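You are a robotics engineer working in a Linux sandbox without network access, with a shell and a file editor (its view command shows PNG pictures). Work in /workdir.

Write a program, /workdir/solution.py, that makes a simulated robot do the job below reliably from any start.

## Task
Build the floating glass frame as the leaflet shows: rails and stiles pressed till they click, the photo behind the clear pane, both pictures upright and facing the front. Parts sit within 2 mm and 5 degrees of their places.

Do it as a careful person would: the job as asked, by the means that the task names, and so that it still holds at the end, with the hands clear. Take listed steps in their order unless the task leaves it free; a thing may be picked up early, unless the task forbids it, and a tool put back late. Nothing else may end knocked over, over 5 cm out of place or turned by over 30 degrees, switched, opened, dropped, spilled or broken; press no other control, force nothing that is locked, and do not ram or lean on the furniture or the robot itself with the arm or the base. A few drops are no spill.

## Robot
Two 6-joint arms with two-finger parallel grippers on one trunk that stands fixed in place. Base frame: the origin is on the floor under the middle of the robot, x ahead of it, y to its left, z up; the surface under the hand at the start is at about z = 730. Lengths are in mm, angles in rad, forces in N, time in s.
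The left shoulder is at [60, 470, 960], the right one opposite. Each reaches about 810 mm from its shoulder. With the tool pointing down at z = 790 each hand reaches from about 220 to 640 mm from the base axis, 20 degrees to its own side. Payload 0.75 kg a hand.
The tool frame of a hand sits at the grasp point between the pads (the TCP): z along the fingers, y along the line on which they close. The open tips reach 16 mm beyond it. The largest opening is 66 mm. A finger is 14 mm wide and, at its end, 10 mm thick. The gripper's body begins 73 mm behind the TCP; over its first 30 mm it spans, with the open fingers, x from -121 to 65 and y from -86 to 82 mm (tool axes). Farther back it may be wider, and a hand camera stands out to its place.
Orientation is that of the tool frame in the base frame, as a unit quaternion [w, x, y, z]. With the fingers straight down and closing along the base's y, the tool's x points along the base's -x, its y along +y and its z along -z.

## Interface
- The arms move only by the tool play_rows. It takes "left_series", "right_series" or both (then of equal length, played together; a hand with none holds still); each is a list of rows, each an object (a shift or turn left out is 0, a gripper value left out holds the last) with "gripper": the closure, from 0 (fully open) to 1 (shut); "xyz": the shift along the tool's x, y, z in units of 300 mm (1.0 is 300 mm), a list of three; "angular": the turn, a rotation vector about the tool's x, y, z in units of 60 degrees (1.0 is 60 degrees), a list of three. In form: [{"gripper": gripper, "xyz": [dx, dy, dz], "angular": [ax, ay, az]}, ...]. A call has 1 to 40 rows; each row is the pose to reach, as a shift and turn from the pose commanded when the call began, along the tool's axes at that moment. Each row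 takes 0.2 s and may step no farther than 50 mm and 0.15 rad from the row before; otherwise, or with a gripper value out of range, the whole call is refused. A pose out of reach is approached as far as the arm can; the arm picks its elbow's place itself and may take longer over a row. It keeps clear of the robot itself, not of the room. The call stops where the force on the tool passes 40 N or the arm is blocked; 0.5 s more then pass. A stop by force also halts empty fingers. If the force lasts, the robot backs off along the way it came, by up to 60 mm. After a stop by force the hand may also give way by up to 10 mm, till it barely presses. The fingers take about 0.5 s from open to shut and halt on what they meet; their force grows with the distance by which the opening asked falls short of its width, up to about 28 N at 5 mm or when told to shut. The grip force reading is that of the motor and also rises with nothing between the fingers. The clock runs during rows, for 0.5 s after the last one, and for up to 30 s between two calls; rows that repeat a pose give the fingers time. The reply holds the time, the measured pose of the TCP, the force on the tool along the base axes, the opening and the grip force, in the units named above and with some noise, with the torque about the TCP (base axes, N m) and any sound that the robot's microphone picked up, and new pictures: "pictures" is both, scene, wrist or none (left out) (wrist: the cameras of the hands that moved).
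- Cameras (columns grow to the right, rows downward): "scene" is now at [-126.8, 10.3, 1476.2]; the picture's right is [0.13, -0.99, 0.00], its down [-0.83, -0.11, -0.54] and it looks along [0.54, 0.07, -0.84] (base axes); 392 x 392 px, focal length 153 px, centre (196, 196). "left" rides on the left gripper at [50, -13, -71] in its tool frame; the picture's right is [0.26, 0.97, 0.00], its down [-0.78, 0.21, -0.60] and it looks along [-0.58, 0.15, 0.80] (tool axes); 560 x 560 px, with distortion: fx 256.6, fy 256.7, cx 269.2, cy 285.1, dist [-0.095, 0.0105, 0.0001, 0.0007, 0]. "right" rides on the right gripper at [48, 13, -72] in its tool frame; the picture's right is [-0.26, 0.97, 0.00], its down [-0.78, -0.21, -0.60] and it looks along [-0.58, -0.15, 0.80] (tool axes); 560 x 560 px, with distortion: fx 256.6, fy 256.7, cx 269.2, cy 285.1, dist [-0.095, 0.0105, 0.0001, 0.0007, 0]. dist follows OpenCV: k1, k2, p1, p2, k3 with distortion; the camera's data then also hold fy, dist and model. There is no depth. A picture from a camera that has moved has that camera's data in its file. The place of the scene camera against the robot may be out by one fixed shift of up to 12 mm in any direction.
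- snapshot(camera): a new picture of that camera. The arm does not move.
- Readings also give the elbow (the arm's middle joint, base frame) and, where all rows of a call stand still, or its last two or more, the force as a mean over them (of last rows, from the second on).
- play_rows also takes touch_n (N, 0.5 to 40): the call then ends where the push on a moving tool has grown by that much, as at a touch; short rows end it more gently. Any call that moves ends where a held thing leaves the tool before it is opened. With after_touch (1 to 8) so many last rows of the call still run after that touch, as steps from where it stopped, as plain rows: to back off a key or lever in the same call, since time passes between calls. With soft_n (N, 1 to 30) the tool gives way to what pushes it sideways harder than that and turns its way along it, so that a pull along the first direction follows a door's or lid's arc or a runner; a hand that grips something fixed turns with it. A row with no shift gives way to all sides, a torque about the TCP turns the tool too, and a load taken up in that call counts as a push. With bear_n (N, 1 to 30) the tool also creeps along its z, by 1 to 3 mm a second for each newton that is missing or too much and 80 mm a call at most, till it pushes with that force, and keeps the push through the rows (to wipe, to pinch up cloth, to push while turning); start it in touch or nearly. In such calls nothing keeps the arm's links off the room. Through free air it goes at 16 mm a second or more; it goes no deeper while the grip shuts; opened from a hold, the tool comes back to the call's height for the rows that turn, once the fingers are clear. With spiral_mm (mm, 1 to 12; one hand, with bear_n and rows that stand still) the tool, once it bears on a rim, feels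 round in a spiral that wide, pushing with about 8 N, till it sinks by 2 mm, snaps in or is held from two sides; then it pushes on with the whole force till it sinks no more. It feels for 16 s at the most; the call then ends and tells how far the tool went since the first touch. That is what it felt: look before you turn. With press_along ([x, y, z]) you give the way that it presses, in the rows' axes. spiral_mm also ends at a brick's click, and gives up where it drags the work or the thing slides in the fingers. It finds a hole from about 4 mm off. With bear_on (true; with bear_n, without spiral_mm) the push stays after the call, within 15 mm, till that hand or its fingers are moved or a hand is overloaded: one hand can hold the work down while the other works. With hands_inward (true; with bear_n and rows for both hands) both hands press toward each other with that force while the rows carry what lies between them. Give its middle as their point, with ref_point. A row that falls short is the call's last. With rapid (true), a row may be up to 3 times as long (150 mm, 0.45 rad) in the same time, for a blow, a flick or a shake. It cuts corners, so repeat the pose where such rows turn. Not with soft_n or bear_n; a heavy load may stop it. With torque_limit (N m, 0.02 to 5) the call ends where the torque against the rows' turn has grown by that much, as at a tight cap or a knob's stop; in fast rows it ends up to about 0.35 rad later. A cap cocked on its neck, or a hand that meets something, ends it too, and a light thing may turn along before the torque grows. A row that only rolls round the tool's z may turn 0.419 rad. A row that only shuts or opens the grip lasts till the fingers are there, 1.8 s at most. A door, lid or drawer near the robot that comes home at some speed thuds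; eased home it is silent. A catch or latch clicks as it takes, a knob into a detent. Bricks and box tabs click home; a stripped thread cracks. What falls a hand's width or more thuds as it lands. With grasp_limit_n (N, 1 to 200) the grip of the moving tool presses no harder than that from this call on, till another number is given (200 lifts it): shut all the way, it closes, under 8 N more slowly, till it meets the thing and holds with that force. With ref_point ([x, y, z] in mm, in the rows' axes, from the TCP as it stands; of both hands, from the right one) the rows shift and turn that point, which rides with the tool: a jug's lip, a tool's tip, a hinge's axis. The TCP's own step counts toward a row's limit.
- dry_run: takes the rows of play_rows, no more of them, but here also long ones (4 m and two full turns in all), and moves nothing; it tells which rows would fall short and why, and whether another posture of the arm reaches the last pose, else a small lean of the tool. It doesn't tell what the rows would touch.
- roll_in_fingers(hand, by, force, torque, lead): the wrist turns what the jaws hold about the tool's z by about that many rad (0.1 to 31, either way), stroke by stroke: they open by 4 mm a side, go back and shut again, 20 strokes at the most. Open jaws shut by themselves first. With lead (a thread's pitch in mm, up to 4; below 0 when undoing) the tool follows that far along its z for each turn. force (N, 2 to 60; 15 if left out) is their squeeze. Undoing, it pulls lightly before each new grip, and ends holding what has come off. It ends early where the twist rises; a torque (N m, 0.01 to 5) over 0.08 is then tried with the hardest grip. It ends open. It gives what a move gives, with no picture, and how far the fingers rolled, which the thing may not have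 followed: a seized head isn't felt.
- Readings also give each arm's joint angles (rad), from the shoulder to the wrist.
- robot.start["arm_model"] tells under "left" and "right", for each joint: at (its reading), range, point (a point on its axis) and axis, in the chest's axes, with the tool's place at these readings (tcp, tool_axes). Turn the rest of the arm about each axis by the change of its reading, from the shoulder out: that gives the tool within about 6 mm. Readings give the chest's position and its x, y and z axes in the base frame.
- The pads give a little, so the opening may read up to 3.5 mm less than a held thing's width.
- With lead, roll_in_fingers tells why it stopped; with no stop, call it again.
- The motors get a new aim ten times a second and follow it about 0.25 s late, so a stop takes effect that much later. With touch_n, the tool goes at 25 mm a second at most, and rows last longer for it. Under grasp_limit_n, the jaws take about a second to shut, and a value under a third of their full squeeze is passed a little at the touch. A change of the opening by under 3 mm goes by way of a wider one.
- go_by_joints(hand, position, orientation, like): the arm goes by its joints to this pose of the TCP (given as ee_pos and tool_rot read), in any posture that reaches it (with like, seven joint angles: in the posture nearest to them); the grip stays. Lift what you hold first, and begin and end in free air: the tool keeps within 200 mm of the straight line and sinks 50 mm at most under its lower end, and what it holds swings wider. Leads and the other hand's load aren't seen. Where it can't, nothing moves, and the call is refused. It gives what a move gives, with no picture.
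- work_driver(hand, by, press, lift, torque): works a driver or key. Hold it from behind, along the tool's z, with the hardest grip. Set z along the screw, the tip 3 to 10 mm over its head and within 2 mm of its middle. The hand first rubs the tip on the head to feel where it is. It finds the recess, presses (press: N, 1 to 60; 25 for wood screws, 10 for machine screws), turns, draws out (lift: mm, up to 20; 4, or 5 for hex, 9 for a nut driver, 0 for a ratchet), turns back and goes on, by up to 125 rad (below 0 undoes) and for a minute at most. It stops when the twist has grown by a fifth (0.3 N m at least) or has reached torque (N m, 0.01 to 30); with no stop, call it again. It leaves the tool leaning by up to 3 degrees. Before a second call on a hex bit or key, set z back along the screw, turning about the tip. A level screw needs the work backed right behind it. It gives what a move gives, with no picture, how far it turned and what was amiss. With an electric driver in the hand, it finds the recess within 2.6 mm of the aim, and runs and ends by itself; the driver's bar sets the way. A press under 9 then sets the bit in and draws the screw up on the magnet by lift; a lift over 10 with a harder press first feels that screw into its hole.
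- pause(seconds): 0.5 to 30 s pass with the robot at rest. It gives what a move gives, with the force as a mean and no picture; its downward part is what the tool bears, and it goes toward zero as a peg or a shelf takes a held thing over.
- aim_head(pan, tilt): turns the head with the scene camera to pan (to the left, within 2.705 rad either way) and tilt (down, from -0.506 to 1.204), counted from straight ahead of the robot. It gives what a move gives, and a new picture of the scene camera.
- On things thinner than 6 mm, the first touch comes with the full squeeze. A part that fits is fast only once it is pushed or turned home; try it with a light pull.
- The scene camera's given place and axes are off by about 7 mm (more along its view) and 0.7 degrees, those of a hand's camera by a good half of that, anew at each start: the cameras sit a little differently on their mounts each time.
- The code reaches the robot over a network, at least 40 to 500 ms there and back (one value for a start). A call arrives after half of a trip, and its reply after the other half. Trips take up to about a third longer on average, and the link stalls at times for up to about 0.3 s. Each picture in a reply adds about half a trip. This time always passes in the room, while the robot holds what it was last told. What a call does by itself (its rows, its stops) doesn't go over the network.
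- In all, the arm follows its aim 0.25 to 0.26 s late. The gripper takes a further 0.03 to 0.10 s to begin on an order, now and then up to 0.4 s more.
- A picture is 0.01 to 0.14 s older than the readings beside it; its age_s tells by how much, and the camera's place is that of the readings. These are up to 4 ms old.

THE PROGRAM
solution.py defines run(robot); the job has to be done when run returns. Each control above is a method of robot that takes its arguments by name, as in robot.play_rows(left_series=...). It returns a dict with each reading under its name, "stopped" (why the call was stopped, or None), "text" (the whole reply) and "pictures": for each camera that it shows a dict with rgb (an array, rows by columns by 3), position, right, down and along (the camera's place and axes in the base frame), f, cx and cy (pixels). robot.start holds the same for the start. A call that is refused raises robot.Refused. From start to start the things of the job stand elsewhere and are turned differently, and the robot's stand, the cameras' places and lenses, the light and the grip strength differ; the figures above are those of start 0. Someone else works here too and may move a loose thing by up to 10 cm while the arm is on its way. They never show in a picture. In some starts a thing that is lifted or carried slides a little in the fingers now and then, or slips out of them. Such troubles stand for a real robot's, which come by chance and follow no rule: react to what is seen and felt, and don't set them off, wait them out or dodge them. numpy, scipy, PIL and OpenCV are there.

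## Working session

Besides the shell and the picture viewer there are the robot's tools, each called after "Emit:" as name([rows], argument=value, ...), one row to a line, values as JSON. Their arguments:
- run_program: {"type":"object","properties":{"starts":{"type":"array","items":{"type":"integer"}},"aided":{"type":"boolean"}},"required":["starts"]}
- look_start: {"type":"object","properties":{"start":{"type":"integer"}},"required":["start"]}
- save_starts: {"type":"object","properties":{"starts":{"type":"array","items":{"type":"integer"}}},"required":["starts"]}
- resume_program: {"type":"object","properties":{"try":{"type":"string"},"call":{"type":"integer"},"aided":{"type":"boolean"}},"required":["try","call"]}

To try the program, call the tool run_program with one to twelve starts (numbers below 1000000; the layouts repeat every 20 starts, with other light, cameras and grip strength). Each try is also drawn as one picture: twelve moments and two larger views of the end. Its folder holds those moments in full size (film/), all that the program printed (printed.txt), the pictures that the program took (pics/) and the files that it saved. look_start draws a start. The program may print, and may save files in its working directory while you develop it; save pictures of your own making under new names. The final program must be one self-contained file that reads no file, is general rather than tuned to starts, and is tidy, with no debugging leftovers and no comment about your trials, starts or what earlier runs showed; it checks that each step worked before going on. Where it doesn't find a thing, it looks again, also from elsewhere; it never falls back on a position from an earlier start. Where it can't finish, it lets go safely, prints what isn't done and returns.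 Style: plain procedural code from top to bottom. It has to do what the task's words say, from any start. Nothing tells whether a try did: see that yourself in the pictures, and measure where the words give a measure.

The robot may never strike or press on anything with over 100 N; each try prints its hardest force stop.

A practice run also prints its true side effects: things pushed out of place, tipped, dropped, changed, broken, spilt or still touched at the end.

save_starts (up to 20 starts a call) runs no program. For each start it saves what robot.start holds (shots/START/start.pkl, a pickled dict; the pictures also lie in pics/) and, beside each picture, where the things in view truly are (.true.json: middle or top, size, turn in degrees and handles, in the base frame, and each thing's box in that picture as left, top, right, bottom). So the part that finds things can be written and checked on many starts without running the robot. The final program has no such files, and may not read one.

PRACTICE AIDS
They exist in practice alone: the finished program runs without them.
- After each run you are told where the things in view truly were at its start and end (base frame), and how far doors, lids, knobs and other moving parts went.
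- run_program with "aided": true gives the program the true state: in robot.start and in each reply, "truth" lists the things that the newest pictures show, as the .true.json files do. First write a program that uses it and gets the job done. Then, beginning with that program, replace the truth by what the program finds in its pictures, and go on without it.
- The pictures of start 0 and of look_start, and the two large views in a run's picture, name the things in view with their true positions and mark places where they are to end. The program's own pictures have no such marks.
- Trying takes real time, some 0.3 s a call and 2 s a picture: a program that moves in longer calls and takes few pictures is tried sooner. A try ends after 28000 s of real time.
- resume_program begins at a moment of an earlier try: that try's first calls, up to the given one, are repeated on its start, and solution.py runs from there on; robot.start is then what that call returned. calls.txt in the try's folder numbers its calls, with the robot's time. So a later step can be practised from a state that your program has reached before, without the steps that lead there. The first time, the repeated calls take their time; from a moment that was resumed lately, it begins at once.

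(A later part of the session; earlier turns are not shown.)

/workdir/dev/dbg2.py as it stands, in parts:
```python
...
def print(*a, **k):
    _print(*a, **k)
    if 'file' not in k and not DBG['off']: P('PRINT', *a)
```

Emit:
run_program(starts=[240,241,242,243,244,245,246,247,248,249,250,251], aided=false)

```text
start 240: the program ran to its end; ended at 1097 s after 469 calls; force stops 0; side effects: none; picture: runs/045_start240/film.png
truly, at the start (base frame, mm): sunset photo pane middle [443.0, 290.0, 816.0], turned -90.0 degrees; clear cover pane middle [518.0, 350.0, 816.0], turned -90.0 degrees; backdrop picture middle [538.0, -205.0, 850.0], turned -90.0 degrees; mortised bottom rail middle [395.0, 299.0, 751.0], turned -98.0 degrees; grooved stile middle [368.0, -132.0, 753.0], turned -88.0 degrees; grooved stile middle [360.0, -186.0, 753.0], turned -93.0 degrees; nailed top rail middle [412.0, -285.0, 747.0], turned -137.0 degrees; floating frame parts board middle [425.0, 50.0, 745.0], turned -90.0 degrees; weighted plinth middle [475.0, 50.0, 749.0], turned -90.0 degrees
truly, at the end (base frame, mm): sunset photo pane middle [443.0, 53.0, 844.0], turned -91.0 degrees; clear cover pane middle [440.0, 54.0, 844.0], turned 89.0 degrees; backdrop picture middle [503.0, 52.0, 852.0], turned -91.0 degrees; mortised bottom rail middle [442.0, 53.0, 764.0], turned 89.0 degrees; grooved stile middle [440.0, -4.0, 844.0], turned 90.0 degrees; grooved stile middle [443.0, 110.0, 844.0], turned 89.0 degrees; nailed top rail middle [442.0, 53.0, 922.0], turned -91.0 degrees; round foot middle [520.0, -445.0, 739.0], turned -90.0 degrees; finial collar middle [520.0, -525.0, 735.0], turned -90.0 degrees; ball bead middle [520.0, -615.0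, 744.0], turned -90.0 degrees
The bottom rail is in its place.
the first stile has slipped out of the fingers; trying again
The first stile is in its place.
The second stile is in its place.
The photo pane is in its place.
The clear pane is in its place.
The top rail is in its place.
The backdrop is in its place.

start 241: the program ran to its end; ended at 844 s after 379 calls; force stops 0; side effects: none; picture: runs/045_start241/film.png
truly, at the start (base frame, mm): sunset photo pane middle [493.0, 240.0, 816.0], turned -90.0 degrees; clear cover pane middle [568.0, 300.0, 816.0], turned -90.0 degrees; backdrop picture middle [588.0, -255.0, 850.0], turned -90.0 degrees; mortised bottom rail middle [434.0, 259.0, 751.0], turned 66.0 degrees; grooved stile middle [418.0, -182.0, 753.0], turned -88.0 degrees; grooved stile middle [410.0, -236.0, 753.0], turned -93.0 degrees; nailed top rail middle [415.0, -320.0, 747.0], turned -2.0 degrees; floating frame parts board middle [475.0, 0.0, 745.0], turned -90.0 degrees; weighted plinth middle [525.0, 0.0, 749.0], turned -90.0 degrees
truly, at the end (base frame, mm): sunset photo pane middle [498.0, 1.0, 844.0], turned -90.0 degrees; clear cover pane middle [495.0, 1.0, 844.0], turned -90.0 degrees; backdrop picture middle [559.0, 0.0, 852.0], turned -90.0 degrees; mortised bottom rail middle [497.0, 0.0, 764.0], turned -90.0 degrees; grooved stile middle [497.0, 57.0, 844.0], turned 89.0 degrees; grooved stile middle [497.0, -57.0, 844.0], turned 90.0 degrees; nailed top rail middle [497.0, 0.0, 922.0], turned 90.0 degrees; round foot middle [570.0, -495.0, 739.0], turned -90.0 degrees
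The bottom rail is in its place.
The first stile is in its place.
The second stile is in its place.
The photo pane is in its place.
The clear pane is in its place.
the grip on the top rail does not suit its place; trying again
The top rail is in its place.
The backdrop is in its place.

start 242: the program ran to its end; ended at 1100 s after 496 calls; force stops 0; side effects: none; picture: runs/045_start242/film.png
truly, at the start (base frame, mm): sunset photo pane middle [443.0, 290.0, 816.0], turned -90.0 degrees; clear cover pane middle [518.0, 350.0, 816.0], turned -90.0 degrees; backdrop picture middle [538.0, -205.0, 850.0], turned -90.0 degrees; mortised bottom rail middle [402.0, 293.0, 751.0], turned 96.0 degrees; grooved stile middle [368.0, -132.0, 753.0], turned -88.0 degrees; grooved stile middle [360.0, -186.0, 753.0], turned -93.0 degrees; nailed top rail middle [365.0, -270.0, 747.0], turned -2.0 degrees; floating frame parts board middle [425.0, 50.0, 745.0], turned -90.0 degrees; weighted plinth middle [475.0, 50.0, 749.0], turned -90.0 degrees; round foot middle [520.0, -445.0, 739.0], turned -90.0 degrees
truly, at the end (base frame, mm): sunset photo pane middle [452.0, 56.0, 844.0], turned -93.0 degrees; clear cover pane middle [449.0, 56.0, 844.0], turned 87.0 degrees; backdrop picture middle [512.0, 51.0, 852.0], turned -93.0 degrees; mortised bottom rail middle [451.0, 56.0, 764.0], turned -93.0 degrees; grooved stile middle [448.0, -1.0, 844.0], turned 88.0 degrees; grooved stile middle [454.0, 113.0, 844.0], turned 85.0 degrees; nailed top rail middle [451.0, 56.0, 922.0], turned 86.0 degrees; round foot middle [520.0, -445.0, 739.0], turned -90.0 degrees; finial collar middle [520.0, -525.0, 735.0], turned -90.0 degrees; ball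 bead middle [520.0, -615.0, 744.0], turned -90.0 degrees
The bottom rail is in its place.
The first stile is in its place.
The second stile is in its place.
The photo pane is in its place.
The clear pane is in its place.
the top rail has slid down to the finger tips; trying again
The top rail is in its place.
The backdrop is in its place.

start 243: the program ran to its end; ended at 864 s after 388 calls; force stops 0; side effects: none; picture: runs/045_start243/film.png
truly, at the start (base frame, mm): sunset photo pane middle [443.0, 290.0, 816.0], turned -90.0 degrees; clear cover pane middle [518.0, 350.0, 816.0], turned -90.0 degrees; backdrop picture middle [538.0, -205.0, 850.0], turned -90.0 degrees; mortised bottom rail middle [335.0, 301.0, 751.0], turned 73.0 degrees; grooved stile middle [368.0, -132.0, 753.0], turned -88.0 degrees; grooved stile middle [360.0, -186.0, 753.0], turned -93.0 degrees; nailed top rail middle [346.0, -259.0, 747.0], turned -177.0 degrees; floating frame parts board middle [425.0, 50.0, 745.0], turned -90.0 degrees; weighted plinth middle [475.0, 50.0, 749.0], turned -90.0 degrees; round foot middle [520.0, -445.0, 739.0], turned -90.0 degrees; tapered stem middle [610.0, -445.0, 741.0], turned -90.0 degrees
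truly, at the end (base frame, mm): sunset photo pane middle [444.0, 50.0, 844.0], turned -89.0 degrees; clear cover pane middle [440.0, 50.0, 844.0], turned 91.0 degrees; backdrop picture middle [504.0, 50.0, 852.0], turned -89.0 degrees; mortised bottom rail middle [442.0, 50.0, 764.0], turned -89.0 degrees; grooved stile middle [441.0, 107.0, 844.0], turned 90.0 degrees; grooved stile middle [443.0, -7.0, 844.0], turned 91.0 degrees; nailed top rail middle [442.0, 50.0, 922.0], turned -89.0 degrees; round foot middle [520.0, -445.0, 739.0], turned -90.0 degrees; finial collar middle [520.0, -525.0, 735.0], turned -90.0 degrees; ball bead middle [520.0, -615.0, 744.0], turned -90.0 degrees
The bottom rail is in its place.
The first stile is in its place.
The second stile is in its place.
The photo pane is in its place.
The clear pane is in its place.
The top rail is in its place.
The backdrop is in its place.

start 244: the program ran to its end; ended at 921 s after 411 calls; force stops 0; side effects: none; picture: runs/045_start244/film.png
truly, at the start (base frame, mm): sunset photo pane middle [543.0, 290.0, 816.0], turned -90.0 degrees; clear cover pane middle [618.0, 350.0, 816.0], turned -90.0 degrees; backdrop picture middle [638.0, -205.0, 850.0], turned -90.0 degrees; mortised bottom rail middle [478.0, 288.0, 751.0], turned 103.0 degrees; grooved stile middle [468.0, -132.0, 753.0], turned -88.0 degrees; grooved stile middle [460.0, -186.0, 753.0], turned -93.0 degrees; nailed top rail middle [465.0, -270.0, 747.0], turned -2.0 degrees; floating frame parts board middle [525.0, 50.0, 745.0], turned -90.0 degrees; weighted plinth middle [575.0, 50.0, 749.0], turned -90.0 degrees; round foot middle [620.0, -445.0, 739.0], turned -90.0 degrees
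truly, at the end (base frame, mm): sunset photo pane middle [545.0, 56.0, 844.0], turned -91.0 degrees; clear cover pane middle [542.0, 56.0, 844.0], turned -91.0 degrees; backdrop picture middle [606.0, 55.0, 852.0], turned -91.0 degrees; mortised bottom rail middle [544.0, 55.0, 764.0], turned 89.0 degrees; grooved stile middle [543.0, -2.0, 844.0], turned 90.0 degrees; grooved stile middle [545.0, 112.0, 844.0], turned 89.0 degrees; nailed top rail middle [544.0, 55.0, 922.0], turned 89.0 degrees
The bottom rail is in its place.
The first stile is in its place.
The second stile is in its place.
The photo pane is in its place.
The clear pane is in its place.
the top rail has slipped out of the fingers; trying again
The top rail is in its place.
The backdrop is in its place.

start 245: the program ran to its end; ended at 1035 s after 457 calls; force stops 0; side effects: none; picture: runs/045_start245/film.png
truly, at the start (base frame, mm): sunset photo pane middle [443.0, 290.0, 816.0], turned -90.0 degrees; clear cover pane middle [518.0, 350.0, 816.0], turned -90.0 degrees; backdrop picture middle [538.0, -205.0, 850.0], turned -90.0 degrees; mortised bottom rail middle [359.0, 300.0, 751.0], turned -127.0 degrees; grooved stile middle [368.0, -132.0, 753.0], turned -88.0 degrees; grooved stile middle [360.0, -186.0, 753.0], turned -93.0 degrees; nailed top rail middle [365.0, -270.0, 747.0], turned -2.0 degrees; floating frame parts board middle [425.0, 50.0, 745.0], turned -90.0 degrees; weighted plinth middle [475.0, 50.0, 749.0], turned -90.0 degrees; round foot middle [520.0, -445.0, 739.0], turned -90.0 degrees; tapered stem middle [610.0, -445.0, 741.0], turned -90.0 degrees; finial collar middle [520.0, -525.0, 735.0], turned -90.0 degrees
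truly, at the end (base frame, mm): sunset photo pane middle [444.0, 52.0, 844.0], turned -91.0 degrees; clear cover pane middle [441.0, 52.0, 844.0], turned 89.0 degrees; backdrop picture middle [504.0, 51.0, 852.0], turned -91.0 degrees; mortised bottom rail middle [442.0, 52.0, 764.0], turned 89.0 degrees; grooved stile middle [443.0, 109.0, 844.0], turned 89.0 degrees; grooved stile middle [442.0, -5.0, 844.0], turned 90.0 degrees; nailed top rail middle [442.0, 52.0, 922.0], turned 89.0 degrees; round foot middle [520.0, -445.0, 739.0], turned -90.0 degrees; finial collar middle [520.0, -525.0, 735.0], turned -90.0 degrees; ball bead middle [520.0, -615.0, 744.0], turned -90.0 degrees
The bottom rail is in its place.
The first stile is in its place.
the second stile is not where it was; trying again
The second stile is in its place.
The photo pane is in its place.
The clear pane is in its place.
The top rail is in its place.
The backdrop is in its place.

start 246: the program ran to its end; ended at 941 s after 441 calls; force stops 0; side effects: none; picture: runs/045_start246/film.png
truly, at the start (base frame, mm): sunset photo pane middle [493.0, 340.0, 816.0], turned -90.0 degrees; clear cover pane middle [568.0, 400.0, 816.0], turned -90.0 degrees; backdrop picture middle [588.0, -155.0, 850.0], turned -90.0 degrees; mortised bottom rail middle [407.0, 342.0, 751.0], turned 154.0 degrees; grooved stile middle [418.0, -82.0, 753.0], turned -88.0 degrees; grooved stile middle [410.0, -136.0, 753.0], turned -93.0 degrees; nailed top rail middle [415.0, -220.0, 747.0], turned -2.0 degrees
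truly, at the end (base frame, mm): sunset photo pane middle [494.0, 107.0, 844.0], turned -88.0 degrees; clear cover pane middle [491.0, 108.0, 844.0], turned 92.0 degrees; backdrop picture middle [554.0, 109.0, 852.0], turned -88.0 degrees; mortised bottom rail middle [492.0, 107.0, 764.0], turned 92.0 degrees; grooved stile middle [494.0, 50.0, 844.0], turned 92.0 degrees; grooved stile middle [491.0, 164.0, 844.0], turned 91.0 degrees; nailed top rail middle [492.0, 107.0, 922.0], turned 92.0 degrees; round foot middle [570.0, -395.0, 739.0], turned -90.0 degrees; finial collar middle [570.0, -475.0, 735.0], turned -90.0 degrees
The bottom rail is in its place.
The first stile is in its place.
The second stile is in its place.
The photo pane is in its place.
The clear pane is in its place.
the plinth is not where it was; trying again
The top rail is in its place.
The backdrop is in its place.

start 247: the program ran to its end; ended at 782 s after 365 calls; force stops 0; side effects: none; picture: runs/045_start247/film.png
truly, at the start (base frame, mm): sunset photo pane middle [443.0, 290.0, 816.0], turned -90.0 degrees; clear cover pane middle [518.0, 350.0, 816.0], turned -90.0 degrees; backdrop picture middle [538.0, -205.0, 850.0], turned -90.0 degrees; mortised bottom rail middle [359.0, 303.0, 751.0], turned -51.0 degrees; grooved stile middle [368.0, -132.0, 753.0], turned -88.0 degrees; grooved stile middle [360.0, -186.0, 753.0], turned -93.0 degrees; nailed top rail middle [365.0, -270.0, 747.0], turned -2.0 degrees; floating frame parts board middle [425.0, 50.0, 745.0], turned -90.0 degrees; weighted plinth middle [475.0, 50.0, 749.0], turned -90.0 degrees
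truly, at the end (base frame, mm): sunset photo pane middle [443.0, 55.0, 844.0], turned -91.0 degrees; clear cover pane middle [440.0, 55.0, 844.0], turned 89.0 degrees; backdrop picture middle [503.0, 53.0, 852.0], turned -91.0 degrees; mortised bottom rail middle [441.0, 55.0, 764.0], turned -91.0 degrees; grooved stile middle [442.0, 112.0, 844.0], turned 88.0 degrees; grooved stile middle [440.0, -2.0, 844.0], turned 89.0 degrees; nailed top rail middle [441.0, 55.0, 922.0], turned -91.0 degrees; round foot middle [520.0, -445.0, 739.0], turned -90.0 degrees; finial collar middle [520.0, -525.0, 735.0], turned -90.0 degrees; ball bead middle [520.0, -615.0, 744.0], turned -90.0 degrees
The bottom rail is in its place.
the first stile is not where it was; trying again
The first stile is in its place.
The second stile is in its place.
The photo pane is in its place.
The clear pane is in its place.
The top rail is in its place.
The backdrop is in its place.

start 248: the program ran to its end; ended at 840 s after 384 calls; force stops 0; side effects: none; picture: runs/045_start248/film.png
truly, at the start (base frame, mm): sunset photo pane middle [443.0, 390.0, 816.0], turned -90.0 degrees; clear cover pane middle [518.0, 450.0, 816.0], turned -90.0 degrees; backdrop picture middle [538.0, -105.0, 850.0], turned -90.0 degrees; mortised bottom rail middle [317.0, 408.0, 751.0], turned 146.0 degrees; grooved stile middle [368.0, -32.0, 753.0], turned -88.0 degrees; grooved stile middle [360.0, -86.0, 753.0], turned -93.0 degrees; nailed top rail middle [365.0, -170.0, 747.0], turned -2.0 degrees; floating frame parts board middle [425.0, 150.0, 745.0], turned -90.0 degrees; weighted plinth middle [475.0, 150.0, 749.0], turned -90.0 degrees; round foot middle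 [520.0, -345.0, 739.0], turned -90.0 degrees; finial collar middle [520.0, -425.0, 735.0], turned -90.0 degrees; tapered stem middle [610.0, -345.0, 741.0], turned -90.0 degrees
truly, at the end (base frame, mm): sunset photo pane middle [447.0, 152.0, 844.0], turned -91.0 degrees; clear cover pane middle [444.0, 152.0, 844.0], turned -91.0 degrees; backdrop picture middle [508.0, 152.0, 852.0], turned -91.0 degrees; mortised bottom rail middle [445.0, 152.0, 764.0], turned 89.0 degrees; grooved stile middle [446.0, 209.0, 844.0], turned 90.0 degrees; grooved stile middle [445.0, 95.0, 844.0], turned 89.0 degrees; nailed top rail middle [445.0, 152.0, 922.0], turned 89.0 degrees; finial collar middle [520.0, -425.0, 735.0], turned -90.0 degrees; ball bead middle [520.0, -515.0, 744.0], turned -90.0 degrees; round foot middle [520.0, -345.0, 739.0], turned -90.0 degrees; spacer ring middle [520.0, -595.0, 734.0], turned -90.0 degrees
The bottom rail is in its place.
The first stile is in its place.
The second stile is in its place.
The photo pane is in its place.
The clear pane is in its place.
The top rail is in its place.
The backdrop is in its place.

start 249: the program ran to its end; ended at 814 s after 401 calls; force stops 0; side effects: none; picture: runs/045_start249/film.png
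truly, at the start (base frame, mm): sunset photo pane middle [493.0, 340.0, 816.0], turned -90.0 degrees; clear cover pane middle [568.0, 400.0, 816.0], turned -90.0 degrees; backdrop picture middle [588.0, -155.0, 850.0], turned -90.0 degrees; mortised bottom rail middle [368.0, 353.0, 751.0], turned 150.0 degrees; grooved stile middle [418.0, -82.0, 753.0], turned -88.0 degrees; grooved stile middle [410.0, -136.0, 753.0], turned -93.0 degrees; nailed top rail middle [415.0, -220.0, 747.0], turned -2.0 degrees; floating frame parts board middle [475.0, 100.0, 745.0], turned -90.0 degrees; weighted plinth middle [525.0, 100.0, 749.0], turned -90.0 degrees; round foot middle [570.0, -395.0, 739.0], turned -90.0 degrees
truly, at the end (base frame, mm): sunset photo pane middle [494.0, 103.0, 844.0], turned -89.0 degrees; clear cover pane middle [491.0, 102.0, 844.0], turned 91.0 degrees; backdrop picture middle [554.0, 103.0, 852.0], turned -89.0 degrees; mortised bottom rail middle [493.0, 102.0, 764.0], turned 91.0 degrees; grooved stile middle [494.0, 45.0, 844.0], turned 91.0 degrees; grooved stile middle [493.0, 159.0, 844.0], turned 91.0 degrees; nailed top rail middle [493.0, 102.0, 922.0], turned 90.0 degrees; round foot middle [570.0, -395.0, 739.0], turned -90.0 degrees; finial collar middle [570.0, -475.0, 735.0], turned -90.0 degrees
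The bottom rail is in its place.
the first stile is not where it was; trying again
The first stile is in its place.
The second stile is in its place.
The photo pane is in its place.
The clear pane is in its place.
The top rail is in its place.
the left arm does not get where it should; trying again
The backdrop is in its place.

start 250: the program ran to its end; ended at 983 s after 453 calls; force stops 0; side effects: none; picture: runs/045_start250/film.png
truly, at the start (base frame, mm): sunset photo pane middle [443.0, 240.0, 816.0], turned -90.0 degrees; clear cover pane middle [518.0, 300.0, 816.0], turned -90.0 degrees; backdrop picture middle [538.0, -255.0, 850.0], turned -90.0 degrees; mortised bottom rail middle [346.0, 254.0, 751.0], turned -5.0 degrees; grooved stile middle [368.0, -182.0, 753.0], turned -88.0 degrees; grooved stile middle [360.0, -236.0, 753.0], turned -93.0 degrees; nailed top rail middle [365.0, -320.0, 747.0], turned -2.0 degrees; floating frame parts board middle [425.0, 0.0, 745.0], turned -90.0 degrees; weighted plinth middle [475.0, 0.0, 749.0], turned -90.0 degrees; floating glass frame leaflet middle [748.0, -29.0, 863.0], turned -100.0 degrees
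truly, at the end (base frame, mm): sunset photo pane middle [445.0, 5.0, 844.0], turned -92.0 degrees; clear cover pane middle [442.0, 5.0, 844.0], turned 88.0 degrees; backdrop picture middle [506.0, 3.0, 852.0], turned -92.0 degrees; mortised bottom rail middle [444.0, 5.0, 764.0], turned -92.0 degrees; grooved stile middle [442.0, -52.0, 844.0], turned 88.0 degrees; grooved stile middle [446.0, 62.0, 844.0], turned 87.0 degrees; nailed top rail middle [444.0, 5.0, 922.0], turned 88.0 degrees; round foot middle [520.0, -495.0, 739.0], turned -90.0 degrees; finial collar middle [520.0, -575.0, 735.0], turned -90.0 degrees
the bottom rail is not where it was; trying again
The bottom rail is in its place.
The first stile is in its place.
The second stile is in its place.
The photo pane is in its place.
The clear pane is in its place.
The top rail is in its place.
The backdrop is in its place.

start 251: the program ran to its end; ended at 864 s after 383 calls; force stops 0; side effects: none; picture: runs/045_start251/film.png
truly, at the start (base frame, mm): sunset photo pane middle [443.0, 340.0, 816.0], turned -90.0 degrees; clear cover pane middle [518.0, 400.0, 816.0], turned -90.0 degrees; backdrop picture middle [538.0, -155.0, 850.0], turned -90.0 degrees; mortised bottom rail middle [335.0, 340.0, 751.0], turned -86.0 degrees; grooved stile middle [368.0, -82.0, 753.0], turned -88.0 degrees; grooved stile middle [360.0, -136.0, 753.0], turned -93.0 degrees; nailed top rail middle [365.0, -220.0, 747.0], turned -2.0 degrees; floating frame parts board middle [425.0, 100.0, 745.0], turned -90.0 degrees; weighted plinth middle [475.0, 100.0, 749.0], turned -90.0 degrees; round foot middle [520.0, -395.0, 739.0], turned -90.0 degrees
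truly, at the end (base frame, mm): sunset photo pane middle [447.0, 101.0, 844.0], turned -90.0 degrees; clear cover pane middle [444.0, 101.0, 844.0], turned 90.0 degrees; backdrop picture middle [508.0, 101.0, 852.0], turned -90.0 degrees; mortised bottom rail middle [446.0, 101.0, 764.0], turned -90.0 degrees; grooved stile middle [446.0, 44.0, 844.0], turned 92.0 degrees; grooved stile middle [446.0, 158.0, 844.0], turned 90.0 degrees; nailed top rail middle [446.0, 101.0, 922.0], turned 90.0 degrees; round foot middle [520.0, -395.0, 739.0], turned -90.0 degrees; finial collar middle [520.0, -475.0, 735.0], turned -90.0 degrees; ball bead middle [520.0, -565.0, 744.0], turned -90.0 degrees
the bottom rail is not where it was; trying again
The bottom rail is in its place.
The first stile is in its place.
The second stile is in its place.
The photo pane is in its place.
The clear pane is in its place.
The top rail is in its place.
The backdrop is in its place.
```

```bash
cd /workdir && ls runs/045_start240 && cat > /tmp/chk.py <<'E'
import numpy as np
D={
240:[(443,53,844,-91),(440,54,844,89),(503,52,852,-91),(442,53,764,89),(440,-4,844,90),(443,110,844,89),(442,53,922,-91)],
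241:[(498,1,844,-90),(495,1,844,-90),(559,0,852,-90),(497,0,764,-90),(497,57,844,89),(497,-57,844,90),(497,0,922,90)],
242:[(452,56,844,-93),(449,56,844,87),(512,51,852,-93),(451,56,764,-93),(448,-1,844,88),(454,113,844,85),(451,56,922,86)],
243:[(444,50,844,-89),(440,50,844,91),(504,50,852,-89),(442,50,764,-89),(441,107,844,90),(443,-7,844,91),(442,50,922,-89)],
244:[(545,56,844,-91),(542,56,844,-91),(606,55,852,-91),(544,55,764,89),(543,-2,844,90),(545,112,844,89),(544,55,922,89)],
245:[(444,52,844,-91),(441,52,844,89),(504,51,852,-91),(442,52,764,89),(443,109,844,89),(442,-5,844,90),(442,52,922,89)],
246:[(494,107,844,-88),(491,108,844,92),(554,109,852,-88),(492,107,764,92),(494,50,844,92),(491,164,844,91),(492,107,922,92)],
247:[(443,55,844,-91),(440,55,844,89),(503,53,852,-91),(441,55,764,-91),(442,112,844,88),(440,-2,844,89),(441,55,922,-91)],
248:[(447,152,844,-91),(444,152,844,-91),(508,152,852,-91),(445,152,764,89),(446,209,844,90),(445,95,844,89),(445,152,922,89)],
249:[(494,103,844,-89),(491,102,844,91),(554,103,852,-89),(493,102,764,91),(494,45,844,91),(493,159,844,91),(493,102,922,90)],
250:[(445,5,844,-92),(442,5,844,88),(506,3,852,-92),(444,5,764,-92),(442,-52,844,88),(446,62,844,87),(444,5,922,88)],
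251:[(447,101,844,-90),(444,101,844,90),(508,101,852,-90),(446,101,764,-90),(446,44,844,92),(446,158,844,90),(446,101,922,90)]}
for s,v in D.items():
    v=np.array(v,float); a=np.radians((v[3,3]+180)%180-90)
    R=np.array([[np.cos(a),np.sin(a)],[-np.sin(a),np.cos(a)]])
    rel=(v[:,:2]-v[3,:2])@R.T
    want=np.array([(1.5,0),(-1.5,0),(62,0),(0,0),(0,57*np.sign(rel[4,1])),(0,57*np.sign(rel[5,1])),(0,0)])
    e=np.linalg.norm(np.c_[rel-want,v[:,2]-[844,844,852,764,844,844,922]],axis=1)
    t=np.abs((v[:,3]-v[3,3]+90)%180-90)
    print(s,np.round(e,1),'turn',t.max(),'photo behind',rel[0,0]>rel[1,0])
E
python /tmp/chk.py; cmp solution.py src_v10/solution_final.txt && echo same
```

```text
calls.txt
film
film.png
pics
printed.txt
solution.py
240 [0.5 1.1 1.  0.  1.  0.  0. ] turn 1.0 photo behind True
241 [1.1 1.1 0.  0.  0.  0.  0. ] turn 1.0 photo behind True
242 [0.5 0.5 2.  0.  0.1 0.1 0. ] turn 2.0 photo behind True
243 [0.5 0.5 1.1 0.  0.  0.  0. ] turn 1.0 photo behind True
244 [1.1 1.1 1.1 0.  0.  0.  0. ] turn 1.0 photo behind True
245 [0.5 0.5 0.1 0.  0.  1.  0. ] turn 1.0 photo behind True
246 [0.5 1.2 0.2 0.  0.  1.  0. ] turn 1.0 photo behind True
247 [0.5 0.5 0.9 0.  0.  0.  0. ] turn 1.0 photo behind True
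248 [0.5 0.5 1.5 0.  0.  1.  0. ] turn 1.0 photo behind True
249 [1.1 0.5 1.  0.  0.  1.  0. ] turn 1.0 photo behind True
250 [0.5 0.5 0.2 0.  0.  0.  0. ] turn 1.0 photo behind True
251 [0.5 0.5 0.  0.  0.  0.  0. ] turn 2.0 photo behind True
same
```

View /workdir/runs/045_start249/film.png

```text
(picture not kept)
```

View /workdir/runs/045_start242/film.png

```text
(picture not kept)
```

```bash
cd /workdir && sed -n 78,137p src/2shapes.py && cat src/7fit.py
```

```text
    """The gripper in its tool frame: fingers, slider, wrist, camera and the housing opposite the camera."""
    sections = [(16 + grow, (-1, 9, 0, 1.5)), (-35, (-21, 19, 4, 25)), (-47, (-27, 27, 6, 28)), (-75, (-28, 27, 8, 29))]
    sections = [(z, np.add(rect, [-grow, grow, -grow, grow])) for z, rect in sections]
    fingers = [(wedge(*b, *a) + [0, opening / 2, 0]) * [1, side, 1]
               for side in (-1, 1) for a, b in zip(sections, sections[1:])]
    return fingers + [box(-32, 28, -90, 90, -109, -69), box(-50, 45, -45, 45, -235, -105),
                      box(24, 70, -40, 40, -125, -60), box(-126, -45, -32, 32, -150, -77)]


def finger_shape(side):
    return shape([(wedge(-28, (-16.4, 17.5, 3.85, 20.6), 16, (-1.2, 8.8, -.15, 1.25)) * [1, side, 1], BLACK),
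                  (wedge(-60, (-34, 31, 4, 32), -24, (-23, 20, 2, 25)) * [1, side, 1], HAND)], pitch=1.5)


# ---------------------------------------------------------------- the kit

BOARD_TOP, PLINTH_HEIGHT, POCKET_DEPTH, SLOT_DEPTH = 739, 20, 7, 14
RAIL_HEIGHT, STILE_LENGTH, GROOVE_DEPTH, TENON_LENGTH, DOWEL_LENGTH, PANE_HEIGHT = 24, 137, 5, 12, 10, 146
STANDS = {"photo pane": (19.7, 240), "clear pane": (94.7, 300), "backdrop": (115, -255)}    # on the parts board
RIMS = [(box(-1.5, 1.5, -52.5, 52.5, PANE_HEIGHT - .1, PANE_HEIGHT), GLASS),
        (box(-1.5, 1.5, -52.5, 52.5, 0, .1), GLASS),
        (box(-1.5, 1.5, -52.5, -52.4, 0, PANE_HEIGHT), GLASS), (box(-1.5, 1.5, 52.4, 52.5, 0, PANE_HEIGHT), GLASS)]
PANE = [box(-1.5, 1.5, -52.5, 52.5, 0, PANE_HEIGHT)]
STILE = shape([(box(-14, 14, -9, 9, 0, STILE_LENGTH), BLACK), (box(-7.8, 7.8, -3.8, 3.8, -TENON_LENGTH, 0), PALE)],
              [box(-3.5, 3.5, 4, 9, 0, STILE_LENGTH), box(-3.5, 3.5, -9, -4, 0, STILE_LENGTH)],
              [(0, 0, STILE_LENGTH, STILE_LENGTH + DOWEL_LENGTH, 3)])
SHAPES = {
    "board": shape([(box(-175, 175, -400, 400, -9, 0), BOARD)] +
                   [(box(x - 14, x + 14, y - 38, y + 38, 0, 22), STAND) for x, y in STANDS.values()], pitch=12),
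    "plinth": shape([(box(-55, 55, -110, 110, -PLINTH_HEIGHT, 0), WALNUT)],
                    [box(-40.5, -11.5, -66.5, 66.5, -POCKET_DEPTH, 0), box(33.2, 39.2, -91, 91, -SLOT_DEPTH, 0)]),
    "bottom rail": shape([(box(-14, 14, -66, 66, 0, RAIL_HEIGHT), BLACK)],
                         [box(-3.5, 3.5, -52.8, 52.8, RAIL_HEIGHT - GROOVE_DEPTH, RAIL_HEIGHT),
                          box(-8.4, 8.4, 52.8, 61.4, 11, RAIL_HEIGHT), box(-8.4, 8.4, -61.4, -52.8, 11, RAIL_HEIGHT)]),
    "first stile": STILE,
    "second stile": STILE,
    "photo pane": shape(RIMS + [(box(-1.7, -1.3, -32, 32, 25, 121), WHITE),
                                (box(-1.75, -1.7, -29.5, 29.5, 27.5, 118.5), PRINT)], bulk=PANE),
    "clear pane": shape(RIMS, bulk=PANE),
    "top rail": shape([(box(-14, 14, -66, 66, 0, 16), BLACK)]),
    "backdrop": shape([(box(-2.5, 2.5, -90, 90, 0, 215), WHITE), (box(-2.55, -2.5, -73, 73, 22, 201), PRINT),
                       (box(2.5, 2.55, -90, 90, 0, 215), STAND)], pitch=5),
}
POCKET = shift(-26, 0, -POCKET_DEPTH)
PLACES = {    # on the plinth
    "bottom rail": POCKET,
    "first stile": POCKET @ shift(0, 57, RAIL_HEIGHT),
    "second stile": POCKET @ shift(0, -57, RAIL_HEIGHT),
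    "photo pane": POCKET @ shift(1.75, 0, RAIL_HEIGHT - GROOVE_DEPTH),
    "clear pane": POCKET @ shift(-1.75, 0, RAIL_HEIGHT - GROOVE_DEPTH),
    "top rail": POCKET @ shift(0, 0, RAIL_HEIGHT + STILE_LENGTH),
    "backdrop": shift(36.2, 0, -SLOT_DEPTH),
}
STILES, RAILS = ("first stile", "second stile"), ("bottom rail", "top rail")
PANES = ("photo pane", "clear pane")
END_FOR_END = shift(z=STILE_LENGTH) @ turn(Y, 180)
STILE_LIES = [shift(z=z) @ turn(Z, yaw) @ turn(Y, -90) @ turn(Z, roll) @ shift(z=-STILE_LENGTH / 2)
              for z, roll in ((14, 0), (9, 90)) for yaw in (90, -90)]    # on a narrow or a wide face, along y
FALLEN = [shift(z=z) @ turn(Y, roll) @ shift(z=-RAIL_HEIGHT / 2)
          for z, roll in ((14, 90), (14, -90), (12, 180))]    # the bottom rail on either side, or upside down


# ---------------------------------------------------------------- fitting parts


def foot_corners(name):
    return np.array([(x, y, 1) for x in (-1, 1) for y in (-1, 1)]) * FOOT[name]


def foot_offsets(name):
    """How far the corners of a part's foot are from their places, along the plinth's axes, lowest first."""
    corners, thing = foot_corners(name), THING[name]
    offsets = apply(inv(where(THING["plinth"])) @ where(thing), corners) - apply(thing["goal"], corners)
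    return offsets[np.argsort(offsets[:, 2])]


def height_of(name):
    return foot_offsets(name)[:, 2].mean()


def tool_over(hand, name, height, inset=0.0, lean=0.0):
    return tool_for(name, over(hand, name, THING[name]["goal"], height, inset, lean))


def levers(n, points):
    """How points that ride on a node move along the world's axes when the node moves."""
    T = where(n)
    axes = np.broadcast_to(T[:3, :3], (len(points), 3, 3))
    return np.concatenate([axes, np.cross(apply(inv(T), points)[:, None], axes)], axis=2)


def watch(hand, name, keep_off=()):
    """Take an empty hand to where its camera tells best how a part's foot stands to what it enters."""
    loose = {other: node(where(THING[other]), spread(1.5, 1), form=SHAPES[other])
             for other in (name, *SUPPORTS.get(name, ("plinth",)))}
    built = [thing for other, thing in THING.items() if other not in loose and chain(thing)[0] is THING["plinth"]]
    hiding = [THING[other] for other in STANDS if other != name and THING[other]["parent"] is THING["board"]]
    hiding += robot_nodes()[2 - HANDS.index(hand):][:1]
    part, *supports = loose.values()
    corners = apply(part["T"], foot_corners(name))
    nearest = np.argmin([np.linalg.norm(corners - support["T"][:3, 3], axis=1) for support in supports], axis=0)
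    gap = np.concatenate([levers(part, corners)] + [-levers(support, corners) * (nearest == k)[:, None, None]
                                                    for k, support in enumerate(supports)], axis=2)

    def worth(view, own_hand):
        things, free = [part, *supports, *built, *hiding, own_hand], [part, *supports, own_hand["parent"]]
        edges = visible_edges(view, things)
        useful = edges["plain"] & (edges["owner"] < len(loose) + len(built))
        edges = {key: value[useful] for key, value in edges.items()}
        J = edge_jacobian(view, edges, things, free)
        cov = np.linalg.inv(np.linalg.inv(joint_covariance(free)) + J.T @ (J * edge_trust(edges["line"])[:, None]))
        return -np.log(np.einsum("cij,jk,cik->", gap, cov[:-6, :-6], gap) + 8e3 * np.trace(cov[3:5, 3:5])) / 2

    go_and_face(hand, corners.mean(0), (50, 230), worth, keep_off)


def look_at_work(name, shaken=True, thorough=False):
    """Look at a held part with both cameras; after contact it, and the plinth, may have shifted."""
    if shaken:
        loosen(name, 1, 1.5)
        loosen("plinth", 1.2, .4)
    sunk = name == "clear pane" and height_of(name) < ENTRY[name] - 20    # in front of the photo it hardly shows
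    counts = interpret(snapshots(HANDS)) if sunk else look_at_held(HANDS, name, thorough)
    if not (sunk or shows(counts[name])):
        raise Trouble(f"the {name} does not show in the fingers")
    if not shows(counts["plinth"]):
        loosen("plinth", 4, 1.5)
        if not look(HANDS, ["plinth"]):
            raise Missing("plinth", "is not where it was")


def suitable_goal(hand, name, choice):
    """Which of some goals best suits the way in which a part now sits in the fingers."""
    G = inv(THING[name]["T"])
    if name in RAILS and (G @ PAD)[2, 3] > SHAPES[name]["bulk"][0][7, 2] + 3:
        raise Trouble(f"the {name} has slid down to the finger tips")
    costs = [fitting(hand, name, (0, G, ARM[hand]["width"]), goal, seat_scene(name), False) for goal in choice]
    if min(costs) == np.inf:
        raise Trouble(f"the grip on the {name} does not suit its place")
    return choice[int(np.argmin(costs))]


def carry_over(hand, name):
    """Carry a held part over its seat and set the other hand to watch."""
    thing = THING[name]
    thing["goal"] = suitable_goal(hand, name, goals(name))
    stages = [tool_over(hand, name, ENTRY[name], 1, 1), tool_over(hand, name, ENTRY[name] - 6),
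              tool_over(hand, name, release(name, inv(thing["T"])))]
    postures = [angles(ARM[hand]["geometry"], T) for T in [waiting(name) @ stages[0], *stages]]
    make_way(hand, postures)
    travel(hand, postures[0])
    watch(OTHER[hand], name, [solid for q in postures[1:] for solid in arm_solids(hand, q)])
    look_at_work(name, thorough=name in STANDS)
    if name not in STANDS:    # a rail or stile that has shifted too far on the way can be laid down and taken anew
        suitable_goal(hand, name, [thing["goal"]])


def hover(hand, name, height, aside=(0, 0)):
    """Hold a part ready to enter its seat, by small corrections in free air. Returns whether it was there already."""
    T = shift(*aside) @ tool_over(hand, name, height, 1, 1)
    aimed = apply(T @ THING[name]["T"], foot_corners(name))
    allowed = [*np.clip(np.multiply(TACTICS[name]["inset"], .4), .45, 1.5), 2] + .2 * (aimed - aimed.min(0))[:, 2:]
    short = []
    for attempt in range(10):
        miss = (apply(where(THING[name]), foot_corners(name)) - aimed) @ where(THING["plinth"])[:3, :3]
        if (np.abs(miss) < allowed * (1.3 if attempt == 0 else .9 + attempt / 10)).all():
            return attempt == 0
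        glide(hand, T, 3)
        short.append((tool(hand) - T)[:3, 3])
        if np.abs(np.sum(short[-3:], axis=0)).max() > 16:
            raise Trouble(f"the {name} meets something over its seat")
    return False


def press(hand, name, steps, jiggle=0.0):
    """Push a held part through its foot, in steps of (tool pose, force along the plinth's axes)."""
    axes = where(THING["plinth"])[:3, :3]
    bear(hand, [(T, axes @ force) for T, force in steps], apply(THING[name]["T"], FOOT[name] * Z), jiggle)


def probe(hand, name):
    """Feel a part's leading corner into a narrow gap: set it down lightly; where it is held up, lift and aim anew."""
    entry = ENTRY[name]
    for attempt in range(6):
        glide(hand, tool_over(hand, name, entry - 2.5, 1, 1), 1.5, touching=True)
        reached = foot_offsets(name)[0, 2]
        if reached > entry - 4:
            glide(hand, tool_over(hand, name, max(min(reached, entry) - 3, entry - 5.5), 1, 1), 1.5, touching=True)
        if foot_offsets(name)[0, 2] < entry - 2:
            return True
        glide(hand, shift(z=6) @ tool(hand), 3)
        if attempt % 2:
            look_at_work(name)
        hover(hand, name, entry + 5, RNG.normal(0, .15 * attempt, 2))
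    return False


def enter(hand, name):
    """Get a part's foot into its seat: one corner first, well inside, then slid to the walls till the rest drops in."""
    tactics, entry, corner = TACTICS[name], ENTRY[name], leading_corner(hand, name)
    clear, rest, down = entry + (11 if name in PANES else 5), entry - tactics["dip"], tactics["push"][2]
    glide(hand, tool_over(hand, name, clear + 5, 1, 1), 5)
    for _ in range(3):
        look_at_work(name, False)
        if hover(hand, name, clear):
            break
    if down:
        heights = [*np.linspace(clear, rest, 5)[1:], rest]
        press(hand, name, [(tool_over(hand, name, z, 1, 1), -down * Z * (z == rest)) for z in heights])
    elif not probe(hand, name):
        return False
    for strength in (1, 1.6, 2.3):
        x, y = strength * corner * tactics["push"][:2]
        lower, steps = entry - (8 if name in PANES else 6), []
        for t in (.35, .7, 1, 1, 1, 1) if x else ():
            steps.append((tool_over(hand, name, rest, (1 - t, 1), 1), [t * x, 0, -down]))
        for t in (.35, .7, 1, 1, 1, 1, 1) if y else ():
            steps.append((tool_over(hand, name, rest, (x == 0, 1 - t), 1), [x, t * y, -down]))
        for t in (.2, .4, .6, .8, 1, 1, 1, 1):
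            steps.append((tool_over(hand, name, rest + (lower - rest) * t, (x == 0, 0), 1 - (1 - LAST_LEAN) * t),
                          [.7 * x, .7 * y, -down - 1.5]))
        press(hand, name, steps, 1 if down else .6)
        look_at_work(name)
        offsets = foot_offsets(name)
        if (offsets[0, :2] * corner > [1.8 if name == "clear pane" else 3.5, 4.5 if name in PANES else 2.5]).any():
            return False    # it has slid past its seat
        if offsets[2, 2] < entry - 1.5:
            return True
        if not y:
            return False
    return False


def push_home(hand, name, clicks):
    """Straighten a part that has entered its seat, and push it down to its place; rails and stiles till they click."""
    end, lean, stalls, seen_at = release(name, inv(THING[name]["T"])), LAST_LEAN, 0, height_of(name)
    sideways = .3 * leading_corner(hand, name) * TACTICS[name]["push"][:2]
    while ROBOT["clicks"] <= clicks and stalls < 3 and (lean or height_of(name) > end + 1.5 + 2 * (stalls > 0)):
        height, shares = height_of(name), (.15, .3, .5, .7, .85, 1, 1, 1, 1) if lean or stalls else (.35, .7, 1, 1)
        force = [*sideways * [lean > 0 or name in PANES, lean > 0], -2 - stalls]
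        steps = [(tool_over(hand, name, height + max(-8, end - height) * t, (name == "photo pane", 0), lean * (1 - t)),
                  force) for t in shares]
        press(hand, name, steps, .8 if lean or stalls else 0)
        if lean or height_of(name) > height - 1 or height_of(name) < max(seen_at - 35, end + 1.5):
            look_at_work(name)
            seen_at = height_of(name)
        lean, stalls = 0, stalls + 1 if height_of(name) > height - 1 else 0
    if name in RAILS + STILES:
        snap_in(hand, name, clicks)
        return height_of(name) < 5
    return height_of(name) < end + 3.5


def snap_in(hand, name, clicks):
    """Press a part ever harder till more than so many clicks have been heard, or harder than any joint needs."""
    for force in (7, 11, 15, 19):
        if ROBOT["clicks"] > clicks and height_of(name) < 2.5:
            return
        press(hand, name, [(tool_over(hand, name, min(height_of(name), 1)), -force * Z)] * 6, .6)
        look_at_work(name)


def let_go(hand, name):
    """Leave a part in its seat and see that it stays there."""
    ease_off(hand)
    lodge(THING[name], THING["plinth"], THING[name]["goal"], *PLAY[name])
    draw_back(hand, ARM[hand]["width"] + SPARE)
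    loosen("plinth", 1.2, .4)
    for _ in range(3):
        if look(HANDS, [name]):
            return
        watch(OTHER[hand], name)
    raise Missing(name, "does not show in its seat")


def press_frame(hand):
    """Press every joint of the frame home with the finger tips, which unlike a grip cannot pull one open again."""
    set_grip(hand, 0)
    tip, top = np.array([4, 0, 21]), apply(where(THING["top rail"]), SHAPES["top rail"]["bulk"][0][7] * Z)
    touching = pose(top + 3 * Z - apply(tool(hand), tip)) @ tool(hand)
    glide(hand, shift(z=8) @ touching, 6)
    settle(hand, shift(z=8) @ touching, 3)
    bear(hand, [(shift(z=z) @ touching, -force * Z) for z, force in ((5, 0), (2, 1), (0, 2), *[(0, 4)] * 3)], tip)
    for force in (10, 15, 20):
        bear(hand, [(tool(hand), -force * Z)] * 6, tip, .6)
        if ROBOT["clicks"] >= len(RAILS + STILES):
            break
    ease_off(hand)
    glide(hand, shift(z=30) @ tool(hand), 6)
    loosen("plinth", 1.2, .4)
    if not look(HANDS, ["plinth"]):
        loosen("plinth", 4, 1.5)


def lean_of(name):
    """Look how far the top of a part that stands loose in a slot is from its place."""
    thing, views = THING[name], snapshots(HANDS)
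    interpret(views)
    leans = [PLACES[name] @ shift(y=thing["T"][1, 3]) @ turn(Y, degrees) for degrees in (-2.4, -1.2, 0, 1.2, 2.4)]
    lodge(thing, THING["plinth"], likeliest(views, name, leans, spread(*PLAY[name])), *PLAY[name])
    return apply(inv(PLACES[name]) @ thing["T"], SHAPES[name]["bulk"][0][7] * Z)[0]


def leave_upright(hand, name):
    """Let go of a part that could lean in its slot, and nudge it between the fingers till it stands by itself."""
    narrow, wide = ARM[hand]["width"] + 7, ARM[hand]["width"] + 26
    ease_off(hand)
    lodge(THING[name], THING["plinth"], inv(where(THING["plinth"])) @ where(THING[name]), *PLAY[name])
    start, across, opening = tool(hand), where(THING["plinth"])[:3, 0], narrow
    set_grip(hand, opening)
    for _ in range(60):
        call("pause", seconds=1.5)
        lean = lean_of(name)
        upright = abs(lean) < 2.3
        if upright and opening == wide:
            break
        if upright or opening == wide:
            opening = wide if upright else narrow
            set_grip(hand, opening)
        else:    # the finger that it leans on takes it most of the way, and it tips upright from there
            aside = across @ (tool(hand) - start)[:3, 3] - np.sign(lean) * max(abs(lean) - 2.2, .8)
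            glide(hand, pose(across * np.clip(aside, -8, 8)) @ start, .7)
    draw_back(hand, wide)
    if abs(lean_of(name)) > 3.3:
        print(f"The {name} leans in its slot.")


def has_dropped_in(hand, name):
    """Look whether a part that has left the fingers over its seat stands in it."""
    thing = THING[name]
    if name == "clear pane" and height_of(name) > ENTRY[name] - 5:    # the photo's pane would pass for it
        return False
    draw_back(hand, ARM[hand]["width"] + SPARE)
    lodge(thing, THING["plinth"], thing["goal"], *PLAY[name])
    T = likeliest(snapshots(HANDS), name, [shift(z=z) @ thing["goal"] for z in (0, 3, 6)], spread((.5, .5, 1.5), 1))
    lodge(thing, THING["plinth"], T, *PLAY[name])
    return look(HANDS, [name])


def lift_out(hand, name):
    ease_off(hand)
    glide(hand, shift(z=max(ENTRY[name] + 14 - foot_offsets(name)[0, 2], 0)) @ tool(hand), 5)


def get_home(hand, name):
    """Try once to get a part from over its seat to its place. Returns whether it is there."""
    clicks = ROBOT["clicks"]
    try:
        return (enter(hand, name) or ROBOT["clicks"] > clicks) and push_home(hand, name, clicks)
    except Trouble:
        if holder(name) and ROBOT["clicks"] > clicks:
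            return True
        if holder(name):
            lift_out(hand, name)
            raise
        if not has_dropped_in(hand, name):
            raise
    if name in PANES:
        return True
    take_hold(hand, name, *THING[name]["grip"])
    return push_home(hand, name, clicks)


def fit_in(hand, name):
    """Put a held part into its place and let go of it."""
    carry_over(hand, name)
    for _ in range(4):
        if get_home(hand, name):
            break
        lift_out(hand, name)
        look_at_work(name)
    else:
        raise Trouble(f"the {name} does not go into its seat")
    if name == "backdrop":
        leave_upright(hand, name)
    elif holder(name):
        let_go(hand, name)
    if name == "top rail":
        press_frame(hand)
```

```bash
cd /workdir && cat src/8main.py && ls runs/045_start242/pics | tail -12 && tail -30 runs/045_start242/calls.txt | cut -c1-200
```

```text
# ---------------------------------------------------------------- the job


def find_again(name):
    """Look for a thing that is not where it was thought to be."""
    if name == "plinth":
        for hand in HANDS:
            travel(hand, RESTING[hand])
        find_plinth()
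    elif holder(name):
        look_at_held(HANDS, name)
    elif name in RAILS + STILES:
        search_board([forget(name)] if name in THING else [])
    else:
        thing = THING[name] = in_stand(name, THING["board"])
        for mm in (3, 8, 16):
            hand = min(HANDS, key=lambda h: apart(SHOULDERS[h], where(thing))[0])
            overlook(hand, pose(bulk(name)[0].mean(0)))
            loosen(name, mm / 2, .5)
            thing["cov"] = thing["cov"] + spread((0, mm, 0), (0, 1.5, 0))
            if look([hand], [name]):
                thing["home"] = shift(y=thing["T"][1, 3] - thing["home"][1, 3]) @ thing["home"]
                return
        raise Trouble(f"the {name} is not to be found")


def install(name):
    """Fetch a part and fit it, starting afresh after whatever goes wrong."""
    missing = []
    for ROBOT["setbacks"] in range(8):
        try:
            for hand in HANDS if ROBOT["setbacks"] else ():
                ease_off(hand)
            while missing:
                find_again(missing[-1])
                missing.pop()
            if THING[name]["parent"] is not THING["plinth"]:
                fit_in(fetch(name), name)
            return
        except Trouble as trouble:
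            print(f"{trouble}; trying again")
            if isinstance(trouble, Missing):
                missing.append(trouble.name)
            elif holder(name) and name in RAILS + STILES:
                THING[name]["stop"] = THING[name]["origin"]
            elif holder(name):    # it may have been seen wrongly in the fingers
                THING[name].update(T=inv(THING[name]["grip"][0]), cov=spread(2, 2))
    raise Trouble(f"the {name} could not be fitted")


def clear_hands():
    """Put back what a hand still holds, and take both hands away from the work."""
    for hand in HANDS:
        try:
            for name in held(hand):
                put_down(hand, name, THING[name]["origin"])
            travel(hand, RESTING[hand])
        except Trouble as trouble:
            print(f"The {hand} hand stays where it is: {trouble}.")


def run(robot):
    to_do = list(PLACES)
    try:
        get_bearings(robot)
        while to_do:
            install(to_do[0])
            print(f"The {to_do.pop(0)} is in its place.")
    except Trouble as trouble:
        print(f"Giving up: {trouble}. Not fitted: {', '.join(to_do)}.")
    clear_hands()
531_left.json
531_left.png
532_right.json
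532_right.png
535_left.json
535_left.png
536_right.json
536_right.png
540_left.json
540_left.png
541_right.json
541_right.png
467 1038.3 s play_rows
468 1038.6 s snapshot
469 1039.1 s snapshot
470 1042.9 s play_rows
471 1043.3 s snapshot
472 1043.7 s snapshot
473 1046.2 s play_rows
474 1047.7 s play_rows
475 1050.0 s pause
476 1050.3 s snapshot
477 1050.7 s snapshot
478 1056.5 s play_rows
479 1058.8 s pause
480 1059.1 s snapshot
481 1059.6 s snapshot
482 1065.2 s play_rows
483 1067.5 s pause
484 1067.8 s snapshot
485 1068.3 s snapshot
486 1072.6 s play_rows
487 1074.8 s pause
488 1075.1 s snapshot
489 1075.6 s snapshot
490 1080.8 s play_rows
491 1083.2 s play_rows
492 1085.0 s play_rows
493 1085.3 s snapshot
494 1085.7 s snapshot
495 1094.4 s play_rows
496 1100.1 s play_rows
```

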